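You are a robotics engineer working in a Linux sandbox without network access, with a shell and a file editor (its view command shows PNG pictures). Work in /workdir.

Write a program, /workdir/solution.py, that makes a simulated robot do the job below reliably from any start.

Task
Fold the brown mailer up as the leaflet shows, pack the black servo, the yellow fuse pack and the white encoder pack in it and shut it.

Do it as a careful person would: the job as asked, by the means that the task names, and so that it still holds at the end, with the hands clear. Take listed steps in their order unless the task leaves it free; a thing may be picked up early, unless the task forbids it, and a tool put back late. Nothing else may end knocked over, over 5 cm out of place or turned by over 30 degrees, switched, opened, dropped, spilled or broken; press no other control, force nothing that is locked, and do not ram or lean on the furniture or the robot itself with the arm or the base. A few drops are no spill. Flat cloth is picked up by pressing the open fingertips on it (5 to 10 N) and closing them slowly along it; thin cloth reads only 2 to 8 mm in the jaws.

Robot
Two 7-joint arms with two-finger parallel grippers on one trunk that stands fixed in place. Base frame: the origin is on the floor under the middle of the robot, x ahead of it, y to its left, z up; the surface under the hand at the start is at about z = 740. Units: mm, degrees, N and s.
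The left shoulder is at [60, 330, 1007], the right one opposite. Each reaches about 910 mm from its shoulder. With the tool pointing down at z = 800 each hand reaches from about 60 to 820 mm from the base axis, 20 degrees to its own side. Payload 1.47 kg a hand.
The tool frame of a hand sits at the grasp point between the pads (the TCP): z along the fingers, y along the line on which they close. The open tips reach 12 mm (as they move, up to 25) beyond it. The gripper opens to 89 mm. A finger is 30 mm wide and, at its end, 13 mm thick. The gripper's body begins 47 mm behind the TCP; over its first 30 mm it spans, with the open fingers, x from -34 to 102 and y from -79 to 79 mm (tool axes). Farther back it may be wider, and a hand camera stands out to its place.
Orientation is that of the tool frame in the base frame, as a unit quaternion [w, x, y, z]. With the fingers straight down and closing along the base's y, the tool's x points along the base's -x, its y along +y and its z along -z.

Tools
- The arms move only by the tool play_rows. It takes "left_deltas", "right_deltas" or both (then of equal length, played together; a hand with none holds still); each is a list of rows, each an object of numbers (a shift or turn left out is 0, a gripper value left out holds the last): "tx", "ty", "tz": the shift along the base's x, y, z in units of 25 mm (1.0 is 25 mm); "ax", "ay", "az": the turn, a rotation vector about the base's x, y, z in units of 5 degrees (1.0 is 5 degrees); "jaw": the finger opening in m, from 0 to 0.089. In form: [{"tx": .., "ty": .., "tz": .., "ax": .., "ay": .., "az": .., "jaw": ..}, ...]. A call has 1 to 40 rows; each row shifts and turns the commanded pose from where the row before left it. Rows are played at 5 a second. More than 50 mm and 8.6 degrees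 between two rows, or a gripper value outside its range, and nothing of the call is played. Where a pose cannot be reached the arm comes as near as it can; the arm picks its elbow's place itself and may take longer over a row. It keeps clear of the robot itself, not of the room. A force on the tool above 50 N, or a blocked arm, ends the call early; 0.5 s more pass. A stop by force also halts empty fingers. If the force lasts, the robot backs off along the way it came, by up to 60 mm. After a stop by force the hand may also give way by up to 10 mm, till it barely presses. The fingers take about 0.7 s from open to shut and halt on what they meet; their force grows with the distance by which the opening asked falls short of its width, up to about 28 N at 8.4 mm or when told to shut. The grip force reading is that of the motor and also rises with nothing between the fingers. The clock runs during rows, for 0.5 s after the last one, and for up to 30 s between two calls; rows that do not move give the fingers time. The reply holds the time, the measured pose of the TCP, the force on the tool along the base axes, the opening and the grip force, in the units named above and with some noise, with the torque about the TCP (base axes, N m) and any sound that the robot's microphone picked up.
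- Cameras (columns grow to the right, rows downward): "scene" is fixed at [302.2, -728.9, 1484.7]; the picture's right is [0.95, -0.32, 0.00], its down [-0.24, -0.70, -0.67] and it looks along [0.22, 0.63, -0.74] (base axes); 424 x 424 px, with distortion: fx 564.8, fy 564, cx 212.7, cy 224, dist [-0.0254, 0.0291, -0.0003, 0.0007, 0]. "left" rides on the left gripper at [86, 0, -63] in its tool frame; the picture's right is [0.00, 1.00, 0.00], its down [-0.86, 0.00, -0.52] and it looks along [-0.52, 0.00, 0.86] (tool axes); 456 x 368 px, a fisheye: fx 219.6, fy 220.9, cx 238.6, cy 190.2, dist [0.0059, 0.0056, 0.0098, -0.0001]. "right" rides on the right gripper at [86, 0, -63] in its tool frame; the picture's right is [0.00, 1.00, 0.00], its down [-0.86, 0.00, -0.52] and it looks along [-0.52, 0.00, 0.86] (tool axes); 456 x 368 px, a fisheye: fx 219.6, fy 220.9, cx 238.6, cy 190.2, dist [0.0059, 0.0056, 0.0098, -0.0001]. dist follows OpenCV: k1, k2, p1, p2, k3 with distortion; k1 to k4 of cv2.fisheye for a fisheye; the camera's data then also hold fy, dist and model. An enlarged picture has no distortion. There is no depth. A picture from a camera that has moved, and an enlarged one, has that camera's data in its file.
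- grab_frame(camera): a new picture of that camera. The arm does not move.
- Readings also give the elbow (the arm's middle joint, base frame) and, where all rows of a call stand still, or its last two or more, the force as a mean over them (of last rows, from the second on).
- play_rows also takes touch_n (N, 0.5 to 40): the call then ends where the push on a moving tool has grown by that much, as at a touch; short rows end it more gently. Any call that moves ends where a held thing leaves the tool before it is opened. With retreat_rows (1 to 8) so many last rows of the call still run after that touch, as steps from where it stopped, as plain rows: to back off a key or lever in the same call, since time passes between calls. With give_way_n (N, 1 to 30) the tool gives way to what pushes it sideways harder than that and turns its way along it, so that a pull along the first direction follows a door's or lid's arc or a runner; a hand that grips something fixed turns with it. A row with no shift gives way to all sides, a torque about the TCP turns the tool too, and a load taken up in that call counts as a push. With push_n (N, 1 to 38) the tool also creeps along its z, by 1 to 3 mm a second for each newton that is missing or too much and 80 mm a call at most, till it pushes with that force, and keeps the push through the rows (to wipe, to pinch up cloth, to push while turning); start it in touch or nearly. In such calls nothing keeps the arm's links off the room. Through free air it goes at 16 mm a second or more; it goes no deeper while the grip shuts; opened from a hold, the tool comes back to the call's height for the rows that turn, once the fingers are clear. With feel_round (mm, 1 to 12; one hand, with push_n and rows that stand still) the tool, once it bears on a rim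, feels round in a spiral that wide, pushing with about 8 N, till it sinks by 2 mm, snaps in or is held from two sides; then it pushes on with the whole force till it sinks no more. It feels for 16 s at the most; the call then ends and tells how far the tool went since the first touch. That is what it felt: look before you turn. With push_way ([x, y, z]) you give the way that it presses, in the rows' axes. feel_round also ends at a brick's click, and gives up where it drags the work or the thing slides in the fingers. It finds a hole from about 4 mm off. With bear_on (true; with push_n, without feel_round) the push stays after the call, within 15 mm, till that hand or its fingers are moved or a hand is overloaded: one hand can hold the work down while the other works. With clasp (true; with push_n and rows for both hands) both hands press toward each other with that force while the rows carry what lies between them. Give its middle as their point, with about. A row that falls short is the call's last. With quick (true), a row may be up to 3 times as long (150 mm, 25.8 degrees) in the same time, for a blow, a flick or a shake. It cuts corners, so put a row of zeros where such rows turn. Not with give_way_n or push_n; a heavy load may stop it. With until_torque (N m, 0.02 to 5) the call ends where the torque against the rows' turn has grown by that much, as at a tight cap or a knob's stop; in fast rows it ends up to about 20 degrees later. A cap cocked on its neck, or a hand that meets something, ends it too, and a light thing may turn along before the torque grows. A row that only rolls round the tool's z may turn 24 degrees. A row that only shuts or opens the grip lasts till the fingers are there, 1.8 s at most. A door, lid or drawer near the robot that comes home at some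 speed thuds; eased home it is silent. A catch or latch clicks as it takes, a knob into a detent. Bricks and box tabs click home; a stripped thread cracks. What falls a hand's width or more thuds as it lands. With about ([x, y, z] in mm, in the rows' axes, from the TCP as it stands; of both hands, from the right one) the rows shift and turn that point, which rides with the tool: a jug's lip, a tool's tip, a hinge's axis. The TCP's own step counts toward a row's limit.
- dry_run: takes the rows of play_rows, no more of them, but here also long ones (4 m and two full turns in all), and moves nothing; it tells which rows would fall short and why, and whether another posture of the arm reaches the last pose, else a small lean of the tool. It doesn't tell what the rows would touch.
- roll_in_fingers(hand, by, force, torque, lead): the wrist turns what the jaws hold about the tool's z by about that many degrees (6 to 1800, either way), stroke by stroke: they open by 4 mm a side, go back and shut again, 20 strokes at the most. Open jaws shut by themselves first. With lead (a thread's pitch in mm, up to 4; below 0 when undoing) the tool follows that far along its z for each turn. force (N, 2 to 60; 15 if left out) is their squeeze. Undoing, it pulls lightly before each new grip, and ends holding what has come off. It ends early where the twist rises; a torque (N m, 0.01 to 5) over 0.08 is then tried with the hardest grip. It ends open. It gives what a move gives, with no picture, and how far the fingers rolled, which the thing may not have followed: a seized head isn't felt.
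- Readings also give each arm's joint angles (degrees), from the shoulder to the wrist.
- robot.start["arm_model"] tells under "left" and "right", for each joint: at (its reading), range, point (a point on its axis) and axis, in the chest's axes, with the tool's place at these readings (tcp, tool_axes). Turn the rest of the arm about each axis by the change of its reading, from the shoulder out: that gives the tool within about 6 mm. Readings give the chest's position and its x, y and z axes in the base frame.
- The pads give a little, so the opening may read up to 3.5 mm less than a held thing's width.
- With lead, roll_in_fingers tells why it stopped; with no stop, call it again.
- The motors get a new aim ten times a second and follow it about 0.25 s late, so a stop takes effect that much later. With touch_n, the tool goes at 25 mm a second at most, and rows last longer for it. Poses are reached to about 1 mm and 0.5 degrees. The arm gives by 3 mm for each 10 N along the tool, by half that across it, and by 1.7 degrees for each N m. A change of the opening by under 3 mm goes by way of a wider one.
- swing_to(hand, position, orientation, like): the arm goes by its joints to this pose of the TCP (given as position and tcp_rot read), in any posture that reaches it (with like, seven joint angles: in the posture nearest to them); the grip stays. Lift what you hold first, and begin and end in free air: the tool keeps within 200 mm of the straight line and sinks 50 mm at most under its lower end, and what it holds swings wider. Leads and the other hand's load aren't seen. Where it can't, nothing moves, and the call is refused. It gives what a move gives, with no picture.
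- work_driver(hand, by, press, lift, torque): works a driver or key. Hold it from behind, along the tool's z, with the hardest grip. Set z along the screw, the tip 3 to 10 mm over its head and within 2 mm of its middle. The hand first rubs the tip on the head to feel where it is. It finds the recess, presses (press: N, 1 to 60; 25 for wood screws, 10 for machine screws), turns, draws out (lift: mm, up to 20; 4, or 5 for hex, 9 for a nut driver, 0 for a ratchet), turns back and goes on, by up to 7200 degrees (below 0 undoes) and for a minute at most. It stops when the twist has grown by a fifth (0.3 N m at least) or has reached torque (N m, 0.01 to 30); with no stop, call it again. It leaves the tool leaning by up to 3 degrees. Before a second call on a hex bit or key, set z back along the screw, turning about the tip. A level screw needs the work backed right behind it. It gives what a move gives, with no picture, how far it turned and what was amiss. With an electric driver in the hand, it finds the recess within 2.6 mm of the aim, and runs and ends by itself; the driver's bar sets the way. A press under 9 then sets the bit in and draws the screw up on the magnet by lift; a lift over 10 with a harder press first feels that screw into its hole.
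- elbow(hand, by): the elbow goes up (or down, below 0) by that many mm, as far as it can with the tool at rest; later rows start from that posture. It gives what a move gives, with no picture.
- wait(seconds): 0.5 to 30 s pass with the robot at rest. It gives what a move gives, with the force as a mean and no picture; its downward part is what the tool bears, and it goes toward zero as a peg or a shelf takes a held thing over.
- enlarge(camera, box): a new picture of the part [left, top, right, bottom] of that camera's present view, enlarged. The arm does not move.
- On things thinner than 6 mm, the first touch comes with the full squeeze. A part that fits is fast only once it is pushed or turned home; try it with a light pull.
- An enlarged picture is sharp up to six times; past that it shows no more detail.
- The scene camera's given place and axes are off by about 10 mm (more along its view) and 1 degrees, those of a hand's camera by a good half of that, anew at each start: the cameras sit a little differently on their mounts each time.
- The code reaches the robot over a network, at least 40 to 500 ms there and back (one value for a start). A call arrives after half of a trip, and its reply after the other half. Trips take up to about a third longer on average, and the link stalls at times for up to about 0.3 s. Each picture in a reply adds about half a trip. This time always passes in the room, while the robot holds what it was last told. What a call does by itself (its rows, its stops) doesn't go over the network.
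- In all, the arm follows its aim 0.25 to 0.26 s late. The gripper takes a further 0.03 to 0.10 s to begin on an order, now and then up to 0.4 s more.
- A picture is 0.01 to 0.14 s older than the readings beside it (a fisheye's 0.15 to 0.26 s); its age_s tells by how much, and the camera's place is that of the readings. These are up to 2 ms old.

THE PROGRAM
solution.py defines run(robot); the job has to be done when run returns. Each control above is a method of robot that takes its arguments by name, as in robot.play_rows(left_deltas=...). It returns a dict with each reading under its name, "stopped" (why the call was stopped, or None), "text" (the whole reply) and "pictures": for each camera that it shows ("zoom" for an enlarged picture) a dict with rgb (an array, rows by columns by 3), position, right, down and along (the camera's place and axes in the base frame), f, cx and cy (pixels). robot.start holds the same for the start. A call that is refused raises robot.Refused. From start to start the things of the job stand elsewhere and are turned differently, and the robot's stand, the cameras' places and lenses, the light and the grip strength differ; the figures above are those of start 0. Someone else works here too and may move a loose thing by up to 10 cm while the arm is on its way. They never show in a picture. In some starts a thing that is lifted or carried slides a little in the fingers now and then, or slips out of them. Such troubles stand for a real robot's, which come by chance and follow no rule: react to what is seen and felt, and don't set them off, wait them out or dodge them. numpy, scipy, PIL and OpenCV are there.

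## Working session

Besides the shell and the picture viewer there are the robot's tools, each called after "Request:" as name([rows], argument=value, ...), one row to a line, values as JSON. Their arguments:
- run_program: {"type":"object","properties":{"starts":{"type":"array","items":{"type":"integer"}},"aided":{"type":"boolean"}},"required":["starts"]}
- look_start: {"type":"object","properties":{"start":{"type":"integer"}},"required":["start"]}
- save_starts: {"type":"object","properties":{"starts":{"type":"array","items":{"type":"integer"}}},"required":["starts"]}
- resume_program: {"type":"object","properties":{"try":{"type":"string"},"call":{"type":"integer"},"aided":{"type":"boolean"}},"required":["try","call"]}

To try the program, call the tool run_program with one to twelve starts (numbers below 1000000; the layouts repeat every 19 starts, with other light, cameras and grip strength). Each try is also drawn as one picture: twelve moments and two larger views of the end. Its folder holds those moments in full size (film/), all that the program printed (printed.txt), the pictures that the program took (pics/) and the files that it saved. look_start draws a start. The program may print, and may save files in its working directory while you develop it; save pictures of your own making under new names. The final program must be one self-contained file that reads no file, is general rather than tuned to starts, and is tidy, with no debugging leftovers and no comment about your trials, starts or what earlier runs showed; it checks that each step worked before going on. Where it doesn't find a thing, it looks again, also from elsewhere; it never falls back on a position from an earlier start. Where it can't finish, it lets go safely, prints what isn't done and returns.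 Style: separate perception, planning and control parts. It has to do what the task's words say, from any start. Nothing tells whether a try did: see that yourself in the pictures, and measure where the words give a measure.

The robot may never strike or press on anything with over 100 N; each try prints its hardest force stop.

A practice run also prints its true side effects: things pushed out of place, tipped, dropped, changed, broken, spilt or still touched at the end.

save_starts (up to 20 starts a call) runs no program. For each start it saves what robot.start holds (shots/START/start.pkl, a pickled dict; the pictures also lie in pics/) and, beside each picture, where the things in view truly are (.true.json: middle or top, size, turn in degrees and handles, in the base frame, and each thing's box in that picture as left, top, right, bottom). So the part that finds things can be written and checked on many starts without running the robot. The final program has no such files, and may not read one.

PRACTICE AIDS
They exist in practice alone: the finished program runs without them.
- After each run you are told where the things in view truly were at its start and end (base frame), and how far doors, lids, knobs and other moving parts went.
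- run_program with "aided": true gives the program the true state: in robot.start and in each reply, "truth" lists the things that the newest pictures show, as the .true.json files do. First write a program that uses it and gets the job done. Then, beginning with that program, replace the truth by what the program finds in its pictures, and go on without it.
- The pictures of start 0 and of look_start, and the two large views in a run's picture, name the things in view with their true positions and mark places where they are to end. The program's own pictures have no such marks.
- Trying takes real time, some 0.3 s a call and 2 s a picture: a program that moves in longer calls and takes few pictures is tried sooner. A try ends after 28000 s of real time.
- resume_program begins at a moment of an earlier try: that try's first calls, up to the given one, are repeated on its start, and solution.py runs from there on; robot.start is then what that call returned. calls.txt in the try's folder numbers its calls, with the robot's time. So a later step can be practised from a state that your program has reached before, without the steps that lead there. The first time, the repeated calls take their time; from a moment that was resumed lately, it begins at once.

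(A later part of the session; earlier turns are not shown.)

```bash
cd /workdir && wc -l src/*.py tools/*.py && cat src/10_geometry.py src/20_perception.py
```

```text
  254 src/10_geometry.py
   25 src/20_perception.py
  311 src/30_planning.py
  153 src/40_control.py
  526 src/50_job.py
   89 tools/chk.py
   21 tools/devhook.py
  104 tools/lib0.py
   69 tools/lib1.py
   91 tools/mock.py
   10 tools/mont.py
   11 tools/rect.py
   18 tools/summ.py
   51 tools/truthhook.py
 1733 total
"""Folds a roll-end mailer from its flat blank, packs three things in it and shuts it.

Units are mm, degrees and N. The mailer's frame has its origin on the table under the middle
of the base panel, with u toward the lid, v to the left and z up.
"""
import itertools
from collections import namedtuple

import cv2
import numpy as np
from scipy.spatial.transform import Rotation


# =============================================================================================
# Geometry and models
# =============================================================================================

X, Y, Z = np.eye(3)
TABLE_Z = 740.0
HANDS = ("left", "right")
SIDE = {"left": 1, "right": -1}
OTHER = {"left": "right", "right": "left"}


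class Setback(Exception):
    """A step went wrong in a way that another attempt may mend."""


class Unfinished(Exception):
    """The job can't be carried on."""


def sin(degrees):
    return np.sin(np.radians(degrees))


def cos(degrees):
    return np.cos(np.radians(degrees))


def tan(degrees):
    return np.tan(np.radians(degrees))


def wrap(degrees, period=360):
    return (degrees + period / 2) % period - period / 2


def ramp(x, keys, values):
    return float(np.interp(x, keys, values))


def unit(vector):
    vector = np.asarray(vector, float)
    return vector / np.linalg.norm(vector, axis=-1, keepdims=True)


def turn(axis, degrees=1.0):
    """Rotation matrix of the rotation vector axis * degrees."""
    return cv2.Rodrigues(np.radians(np.asarray(axis, float) * degrees))[0]


def rotation_vector(matrix):
    return Rotation.from_matrix(matrix).as_rotvec(degrees=True)


def frame(z, x):
    """Right-handed axes with the given z and with x as near to the given one as can be."""
    z = unit(z)
    x = unit(np.asarray(x, float) - z * (z @ x))
    return np.column_stack([x, np.cross(z, x), z])


class Pose(namedtuple("Pose", "p R jaw")):
    """Place and axes of a tool, and the opening of its fingers (None: as it is)."""

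    def moved(self, *shift):
        return self._replace(p=self.p + np.ravel(shift))

    def backed(self, distance):
        return self.moved(-self.R[:, 2] * distance)

    def opened(self, jaw):
        return self._replace(jaw=jaw)

    def turned(self, rotation, about):
        return Pose(about + rotation @ (self.p - about), rotation @ self.R, self.jaw)


# ---- The hands

def camera_way(hand, heading):
    """Where a hand's camera stands: 0 toward the robot, 90 toward the other arm."""
    return np.array([-cos(heading), -SIDE[hand] * sin(heading), 0.0])


def hand_axes(hand, heading=0, ahead=0, outward=0):
    """Axes of a hand that points down, its wrist leaning ahead and to its own side."""
    return frame([-tan(ahead), -SIDE[hand] * tan(outward), -1], camera_way(hand, heading))


def split_axes(hand, R):
    """The lean (a level rotation vector) and the heading that make up a hand's axes."""
    axis = np.cross(-Z, R[:, 2])
    size = np.linalg.norm(axis)
    lean = axis / max(size, 1e-9) * np.degrees(np.arctan2(size, -R[2, 2]))
    x = turn(lean).T @ R[:, 0]
    return lean, np.degrees(np.arctan2(-SIDE[hand] * x[1], -x[0]))


def tip_reach(jaw):
    """How far the fingertips reach beyond the TCP."""
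    return ramp(jaw, [0, 15, 30, 45, 60, 75, 89], [24.3, 25.2, 25.0, 23.7, 21.0, 17.3, 12.2])


def tips_at(point, R, jaw=0):
    """The pose that has the point midway between the fingertips."""
    return Pose(np.asarray(point, float) - R[:, 2] * tip_reach(jaw), R, jaw)


def touching(point, R, way, jaw=0):
    """The pose whose foremost fingertip corner, seen along the way, is at the point."""
    corner = np.clip((R.T @ way)[:2] / 0.1, -1, 1) * [15, 6.5 + jaw / 2]
    return tips_at(point - R[:, :2] @ corner, R, jaw)


def hand_blocks(jaw):
    """Corners (low, high) of blocks in the tool frame that enclose a hand."""
    tip, half = tip_reach(jaw), jaw / 2
    finger = [((-15, half, tip - 38), (15, half + 6.5, tip)),
              ((-8, half + 6.5, tip - 48), (8, half + 13, tip - 9)),
              ((-12, half + 2, tip - 68), (12, half + 30, tip - 48)),
              ((-6, 50, -88), (6, 86, -44))]
    body = [((-20, -50, -78), (28, 50, -48)), ((-56, -45, -152), (37, 45, -78)),
            ((-45, -45, -300), (45, 45, -152)), ((36, -15, -125), (102, 15, -60))]
    blocks = np.array(finger + list(np.array(finger) * [1, -1, 1]) + body, float)
    return blocks.min(axis=1), blocks.max(axis=1)


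# ---- The mailer

CARD = 2.8
HEEL = np.array([56.0, 0, 0])
Panel = namedtuple("Panel", "parent hinge axis outline")


def blank_panels():
    """The panels of the flat blank, each with the crease about which it folds up."""
    def both_halves(half):
        return half + [(u, -v) for u, v in reversed(half)]

    panels = {
        "base": Panel(None, (0, 0), Y, both_halves([(-56, 88), (56, 88)])),
        "front wall": Panel("base", (-56, 0), Y, both_halves(
            [(-108, 0.1), (-111.2, 7.8), (-119, 11), (-119, 85), (-56, 85)])),
        "back wall": Panel("base", (56, 0), -Y, both_halves([(56, 85), (119, 85)])),
        "lid": Panel("back wall", (119, 0), -Y, both_halves([(119, 77), (229, 77)])),
        "tuck flap": Panel("lid", (229, 0), -Y, both_halves(
            [(229, 72.3), (266, 72.3), (273.7, 70.8), (280.1, 66.4), (284.5, 60), (286, 52.3)]))}
    ear = [(117, 85), (115.3, 112), (101, 137), (62.5, 137), (59.3, 134), (59.3, 85)]
    inner = [(54, 158.5), (51, 219), (41, 219), (40, 222.5), (20, 222.5), (19, 219)]
    for hand, s in SIDE.items():
        for name, parent, hinge, outline in (
                ("front ear", "front wall", 85, [(-u, v) for u, v in ear]),
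                ("back ear", "back wall", 85, ear),
                ("outer wall", "base", 88, [(-58, 88), (58, 88), (58, 151.5), (-58, 151.5)]),
                ("wall top", f"{hand} outer wall", 151.5,
                 [(-55, 151.5), (55, 151.5), (55, 158.5), (-55, 158.5)]),
                ("inner wall", f"{hand} wall top", 158.5,
                 inner + [(-u, v) for u, v in reversed(inner)]),
                ("lid wing", "lid", 77, [(122, 77), (124, 88), (131, 99), (142, 111), (156, 122),
                                         (169, 130.5), (204, 130.5), (222.5, 77)])):
            panels[f"{hand} {name}"] = Panel(parent, (0, hinge * s), X * s,
                                             [(u, v * s) for u, v in outline])
    return panels


def outline_points(outline, spacing):
    """Points along a closed outline, at the card's middle depth, and the outward normal of each."""
    corners = np.array([(u, v, CARD / 2) for u, v in outline])
    sides = np.roll(corners, -1, axis=0) - corners
    winding = np.sign(np.cross(corners, sides)[:, 2].sum())
    points, normals = [], []
    for corner, side in zip(corners, sides):
        count = int(np.linalg.norm(side) / spacing + 0.5)
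        points += [corner + side * (k + 0.5) / count for k in range(count)]
        normals += [unit(np.cross(side, Z)) * winding for _ in range(count)]
    return np.array(points), np.array(normals)


PANELS = blank_panels()
PANEL_POINTS = {name: outline_points(panel.outline, 10)[0] for name, panel in PANELS.items()}


class Mailer(dict):
    """State of the mailer: x, y, yaw, how far it rocks onto its back, and each crease's angle."""

    def __missing__(self, key):
        return 0.0

    def but(self, changes):
        return Mailer({**self, **changes})

    @property
    def origin(self):
        return np.array([self["x"], self["y"], TABLE_Z])

    @property
    def axes(self):
        return turn(Z, self["yaw"])

    def near(self, other, distance, degrees, sideways=None):
        return (abs(self["x"] - other["x"]) < distance and abs(self["yaw"] - other["yaw"]) < degrees
                and abs(self["y"] - other["y"]) < (sideways or distance))

    def folds(self):
        """For each panel, the rotation and shift from the flat blank to the mailer's frame."""
        found = {}
        for name, panel in PANELS.items():
            R, t = found.get(panel.parent, (np.eye(3), np.zeros(3)))
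            hinge, fold = np.array([*panel.hinge, CARD / 2]), turn(panel.axis, self[name])
            found[name] = R @ fold, R @ (hinge - fold @ hinge) + t
        return found

    def spot(self, name, u, v, depth=0.0):
        """A point of a panel, at a depth from its outside, and the panel's axes."""
        R, t = self.folds()[name]
        return R @ [u, v, depth] + t, R

    def placed(self):
        """For each panel, the rotation and shift from the flat blank to the base frame."""
        rock = turn(Y, self["rock"])
        axes, origin = self.axes @ rock, self.origin + self.axes @ (HEEL - rock @ HEEL)
        return {name: (axes @ R, axes @ t + origin) for name, (R, t) in self.folds().items()}

    def to_base(self, pose):
        return Pose(self.origin + self.axes @ pose.p, self.axes @ pose.R, pose.jaw)

    def from_base(self, point):
        return self.axes.T @ (point - self.origin)


# ---- The things to pack

SIZES = {"black servo": (54, 40, 20), "yellow fuse pack": (56, 36, 17),
         "white encoder pack": (52, 42, 19)}


class Thing(namedtuple("Thing", "name x y yaw size")):
    """A thing at rest; its size is given along its yaw, across it and upward."""

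    @property
    def foot(self):
        return np.array([self.x, self.y, TABLE_Z])


# =============================================================================================
# Perception
# =============================================================================================

class Table(namedtuple("Table", "edge slope")):
    def edge_at(self, y):
        return self.edge + self.slope * y

    @property
    def edge_yaw(self):
        return -np.degrees(np.arctan(self.slope))

    @property
    def far(self):
        return self.edge + 485

    def bare(self, spot, radius):
        return self.edge + radius < spot[0] < self.edge + 420 and abs(spot[1]) < 380


class Eyes:
    def __init__(self, robot, arms):
        self.robot, self.arms = robot, arms
```

```bash
cd /workdir && cat src/30_planning.py
```

```text
# =============================================================================================
# Planning: hand poses, in the mailer's frame unless said otherwise
# =============================================================================================

def sweep(pose_at, *angles):
    """Poses along a fold, through the given angles in turn."""
    return [pose_at(a) for first, last in zip(angles, angles[1:])
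            for a in np.linspace(first, last, int(abs(last - first) / 8) + 2)[1:]]


def overview_pose(hand, attempt=0):
    """In the base frame: high over the hand's half of the table."""
    return Pose(np.array([400 + 70 * attempt, 170 * SIDE[hand], 1010.0]), hand_axes(hand), 89)


def survey_pose(hand, box):
    """In the base frame: over the blank, looking to the hand's own side."""
    return Pose(box.origin + [20, 90 * SIDE[hand], 185], hand_axes(hand, 90), 89)


def sighting_pose(hand, thing):
    """In the base frame: the camera looks at the thing from the shoulder's side."""
    way = thing.foot - [60, 330 * SIDE[hand], TABLE_Z]
    R = turn(Z, np.clip(np.degrees(np.arctan2(way[1], way[0])) * SIDE[hand], 0, 30) * SIDE[hand])
    reach = min(np.linalg.norm(way), 660)
    return Pose(thing.foot + way * (reach / np.linalg.norm(way) - 1) + Z * 150, R @ hand_axes(hand), 89)


def watch_pose(hand):
    return Pose(np.array([-70, 130 * SIDE[hand], 190.0]), hand_axes(hand, ahead=-10), 0)


def aside_pose(hand, heading=0):
    return Pose(np.array([-30, 280 * SIDE[hand], 200.0]), hand_axes(hand, heading), None)


# ---- Pressing the blank onto the table

def drag_pose(hand):
    return tips_at([0, 0, CARD], hand_axes(hand, 30), 50)


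def back_wall_press(hand):
    return touching([98, 15 * SIDE[hand], CARD], hand_axes(hand, 180, 5, 15), -Z)


def base_press(hand):
    return touching([46, 15 * SIDE[hand], CARD], hand_axes(hand, 180, 12), -Z, 50)


def flap_press(hand):
    return touching([0, 200 * SIDE[hand], CARD], hand_axes(hand, 270, 0, 20), -Z, 70)


# ---- Front and back wall

def under_edge(hand, edge, outward, jaw):
    """A finger on whose side the front edge rests; it stays steep while low, beside the stand."""
    R = hand_axes(hand, 0, ramp(edge[2], [0, 40], [-20, -32]), outward)
    return touching(edge + R[:, 2] * ramp(edge[2], [0, 40], [19, 14]), R, X, jaw)


def lift_pose(hand, angle):
    """Lifts the front edge so that the blank bends at the back wall's crease."""
    edge = np.array([56 - 175 * cos(angle), 25 * SIDE[hand], 175 * sin(angle)])
    return under_edge(hand, edge, ramp(angle, [0, 70], [0, 10]), 40)


def front_wall_pose(hand, box, angle):
    box, v = box.but({"front wall": angle}), 25 * SIDE[hand]
    outward = ramp(angle, [0, 110], [5, 20])
    if angle < 58:
        return under_edge(hand, box.spot("front wall", -119, v)[0], outward, 0)
    point, axes = box.spot("front wall", -107, v)
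    R = hand_axes(hand, 0, ramp(angle, [60, 120], [-30, -23]), outward)
    return touching(point, R, axes[:, 2])


def back_wall_pose(hand, box, angle):
    """Hooks under the tuck flap from the side, then pushes it on over the base."""
    box, s, R = box.but({"back wall": angle}), SIDE[hand], hand_axes(hand, 270, 0, 45)
    if angle >= 90:
        point, axes = box.spot("tuck flap", 251, 50 * s)
        return touching(point, R, axes[:, 2])
    point, axes = box.spot("tuck flap", 251, 72 * s)
    way = unit(np.cross(axes[:, 0], R[:, 2]))
    return touching(point + R[:, 2] * 30, R, way * np.sign(way @ axes[:, 2]))


# ---- Pinches that hold the box

def front_pinch(hand, box):
    point, axes = box.spot("front wall", -83, 45 * SIDE[hand], CARD / 2)
    pose = tips_at(point, axes @ frame([1, -SIDE[hand] * tan(22), 0], Y * SIDE[hand]))
    return pose.turned(turn(Y, box["rock"]), HEEL)


def corner_pinch(hand, box, panel, u, v):
    """Takes a panel that stands up slantwise, over its upper corner."""
    s = SIDE[hand]
    point, axes = box.spot(panel, u, v * s, CARD / 2)
    return tips_at(point, axes @ frame([-1, -s, 0], [1, -s, 0]))


def lid_pinch(hand, box):
    return corner_pinch(hand, box, "lid", 215, 41)


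def tuck_pinch(hand, box):
    return corner_pinch(hand, box, "tuck flap", 259, 38)


def side_pinch(hand, box):
    return tips_at([-18, 84.7 * SIDE[hand], 40], hand_axes(hand, 0, -30))


# ---- Ears and wings

def ear_pose(hand, box, end, angle):
    name = f"{hand} {end} ear"
    if end == "back":
        keys, u = [0, 45, 90, 165], 80
        tilts = [90, 75, 50, 35], [-22, -32, -27, -20], [35, 35, 25, 15]
    else:
        keys, u = [0, 90, 165], -80
        tilts = [90, 50, 35], [-12, -8, 0], [15, 15, 15]
    point, axes = box.but({name: angle}).spot(name, u, 125 * SIDE[hand])
    return touching(point, hand_axes(hand, *(ramp(angle, keys, t) for t in tilts)), axes[:, 2])


def wing_pose(hand, box, angle):
    name, s, swing = f"{hand} lid wing", SIDE[hand], ramp(angle, [0, 90, 165], [-5, 25, 48])
    R = frame([cos(35) * sin(swing), -s * cos(35) * cos(swing), -sin(35)], Z)
    point, axes = box.but({name: angle}).spot(name, 182, 117 * s)
    return touching(point, R, axes[:, 2])


# ---- Side walls

def flap_pose(hand, box, angle):
    """Raises a side flap as a whole, a finger under its end."""
    s, keys, name = SIDE[hand], [15, 60, 90], f"{hand} inner wall"
    R = hand_axes(hand, *(ramp(angle, keys, t) for t in ([70, 40, 12], [0, -8, -14], [30, 28, 3])))
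    box, u = box.but({f"{hand} outer wall": angle}), ramp(angle, keys, [-25, -20, -12])
    if angle >= 60:
        point, axes = box.spot(name, u, 200 * s)
        return touching(point, R, axes[:, 2])
    way = unit(np.cross(X, R[:, 2]))
    return touching(box.spot(name, u, 222.5 * s)[0] + R[:, 2] * 22, R, way * np.sign(way[2]))


def roll_pose(hand, box, angle):
    """The inner finger of the open hand pushes the inner wall over."""
    name = f"{hand} inner wall"
    box = box.but({f"{hand} outer wall": 91, f"{hand} wall top": angle / 2, name: angle / 2})
    point = box.spot(name, 0, 200 * SIDE[hand])[0] + [0, 36.5 * SIDE[hand], 2]
    return tips_at(point, hand_axes(hand, ramp(angle, [0, 60], [12, 0]), -14), 60)


STRADDLES = ((37.3, 100, 60.2, -14), (44.4, 90, 42.2, -14), (50.1, 90, 24.8, -10),
             (57.9, 90, 15.6, -10), (70.8, 90, 16.1, -10), (79.7, 90, 15.6, -10))


def straddle_poses(hand):
    """The hand comes down astride the side and closes, so that the inner wall swings home."""
    return [tips_at([0, SIDE[hand] * (inside + outside) / 2, height], hand_axes(hand, 0, ahead),
                    outside - inside) for inside, outside, height, ahead in STRADDLES]


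def wall_top_press(hand):
    return touching([-5, 83 * SIDE[hand], 68], hand_axes(hand, 0, -10), -Z)


# ---- The lid

TUCK_IN = 110


def astride(hand, front, back):
    """The open hand whose fingertips' inner edges are at two points of the plane v = 0."""
    span = back - front
    R = frame(np.cross(span, -Y), -SIDE[hand] * Y)
    return tips_at((front + back) / 2, R, np.linalg.norm(span))


def lid_points(box, lid, tuck):
    """Where the fingers bear on the tuck flap and on the lid."""
    box = box.but({"lid": lid, "tuck flap": tuck})
    return box.spot("tuck flap", 267, 0)[0], box.spot("lid", 191, 0)[0]


def tuck_push(hand, box, lid, tuck):
    front = lid_points(box, lid, tuck)[0] + X * ramp(lid + tuck, [88, 96], [6.5, 0])
    return astride(hand, front, front + X * ramp(tuck, [92, TUCK_IN], [62, 48]))


def shutting_poses(hand, box):
    """Bends the tuck flap in, then lowers lid and flap between the fingers into the box."""
    rest = box["tuck flap"]
    keys, lids, tucks = [0, 16, 60, 90], [1, 1, 10, 36], [rest - 16, rest, 90, TUCK_IN]
    bend = [tuck_push(hand, box, ramp(k, keys, lids), ramp(k, keys, tucks))
            for k in np.linspace(0, 90, 16)]
    last = 159 - box["back wall"]
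    lower = [astride(hand, *lid_points(box, lid, TUCK_IN)) for lid in np.linspace(36, last, 8)]
    front, back = lid_points(box, last, TUCK_IN)
    free = np.array([-68, 0, 80.0])
    lower += [astride(hand, front + (free - front) * k, back) for k in (0.25, 0.5, 0.75, 1)]
    for level in (169, 174, 178):
        back = lid_points(box, level - box["back wall"], TUCK_IN)[1]
        lower.append(astride(hand, np.array([-68, 0, back[2]]), back))
    return bend, lower


# ---- Packing

Slot = namedtuple("Slot", "u v lengthwise lean")
SLOTS = {"black servo": Slot(3, -38, False, 8), "yellow fuse pack": Slot(27, 28, True, 15),
         "white encoder pack": Slot(-20, 28, True, 0)}
Grasp = namedtuple("Grasp", "pose width lean height")


def grasps(hand, thing, lengthwise, leans):
    """Grasps from above, in the base frame; the wrist leans toward the camera's side."""
    width = thing.size[0 if lengthwise else 1]
    for lean in leans:
        height = max(5.0, thing.size[2] - 25) + 15 * abs(sin(lean))
        for half_turn in (0, 180):
            yaw = wrap(thing.yaw + 90 * lengthwise, 180) + half_turn
            R = turn(Z, yaw) @ hand_axes(hand, 0, -lean)
            yield Grasp(tips_at(thing.foot + Z * height, R, width), width, lean, height)


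def slot_pose(hand, slot, grasp):
    """Sets a thing down on its inner edge, so that the finger's link clears the side wall."""
    tilt = 11 * np.sign(slot.v)
    point = [slot.u, slot.v, CARD + grasp.height + grasp.width / 2 * abs(sin(tilt))]
    return tips_at(point, turn(X, tilt) @ hand_axes(hand, 0, -grasp.lean), grasp.width)


def clearance(poses, box):
    """The least distance between the mailer's raised parts and a hand at these base-frame poses."""
    points = np.vstack([PANEL_POINTS[name] @ R.T + t for name, (R, t) in box.placed().items()])
    points, least = points[points[:, 2] > TABLE_Z + 5], np.inf
    for pose in poses:
        low, high = hand_blocks(89 if pose.jaw is None else pose.jaw)
        local = ((points - pose.p) @ pose.R)[:, None]
        outside = np.maximum(0, np.maximum(low - local, local - high))
        least = np.linalg.norm(outside, axis=2).min(initial=least)
    return least


# ---- Where the mailer is worked on

OVERHANG = 21
HANDY_X = 470
FLAT = np.vstack(list(PANEL_POINTS.values()))
ELBOW_ROOM = np.array([(u, v, 0) for s in (1, -1) for u, v in
                       [(u, 250 * s) for u in (-50, -25, 0, 25)] + [(60, 200 * s)]
                       + [(u, v * s) for u in (20, 100) for v in (120, 170)]], float)
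HOOK_ROOM = np.array([(250, -v, 0) for v in range(80, 240, 30)], float)


def on_table(box, points):
    return (points @ box.axes.T + box.origin)[:, :2]


def swept_points(start, at_edge, at_back, at_work):
    """Points of the table over which the blank or a low hand will pass."""
    swept = [on_table(at_back, HOOK_ROOM), on_table(at_work, ELBOW_ROOM)]
    for first, last, points in ((start, at_edge, FLAT), (at_edge, at_back, FLAT),
                                (at_back, at_work, FLAT[FLAT[:, 0] < 60])):
        swept += [on_table(Mailer({key: first[key] + (last[key] - first[key]) * k
                                   for key in ("x", "y", "yaw")}), points)
                  for k in np.linspace(0, 1, 8)]
    return np.vstack(swept)


def in_the_way(x, y, swept, margin=48):
    return np.hypot(*(swept - [x, y]).T).min() < margin


Places = namedtuple("Places", "at_edge at_back at_work swept")


def choose_places(start, table, things):
    """Where the front wall is raised, where the back wall, and where the box is finished."""
    plans = []
    for y_edge, y in itertools.product(range(-100, 41, 20), range(-40, 41, 20)):
        edge, far = table.edge_at(y_edge), table.far
        if y_edge > ramp(edge, [230, 380], [-70, 45]) or y_edge < ramp(edge, [280, 380], [-100, -40]):
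            continue
        at_edge = Mailer(x=edge + 119 - OVERHANG, y=y_edge, yaw=table.edge_yaw)
        at_work = Mailer(x=max(min(HANDY_X, far - 230), edge + 80), y=y, yaw=0)
        at_back = at_work.but({"x": max(min(at_work["x"], far - 305), at_edge["x"])})
        swept = swept_points(start, at_edge, at_back, at_work)
        blocking = sum(in_the_way(thing.x, thing.y, swept) for thing in things)
        plans.append((blocking * 100 + abs(y + 10) + abs(y - y_edge) / 2, len(plans),
                      Places(at_edge, at_back, at_work, swept)))
    return min(plans)[2]


def parking_spots(hand, thing, others, places, table):
    """Free places on the hand's side of the table, the handiest first."""
    handy = places.at_work.origin[:2] + [90, 300 * SIDE[hand]]
    spots = [handy + shift for shift in itertools.product(range(-200, 121, 20), range(-120, 161, 20))]
    spots = [spot for spot in spots if not in_the_way(*spot, places.swept, 65) and table.bare(spot, 50)
             and all(np.hypot(*(spot - other.foot[:2])) > 105 for other in others)]
    return sorted(spots, key=lambda spot: np.hypot(*(spot - handy))
                  + 0.3 * np.hypot(*(spot - thing.foot[:2])))
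```

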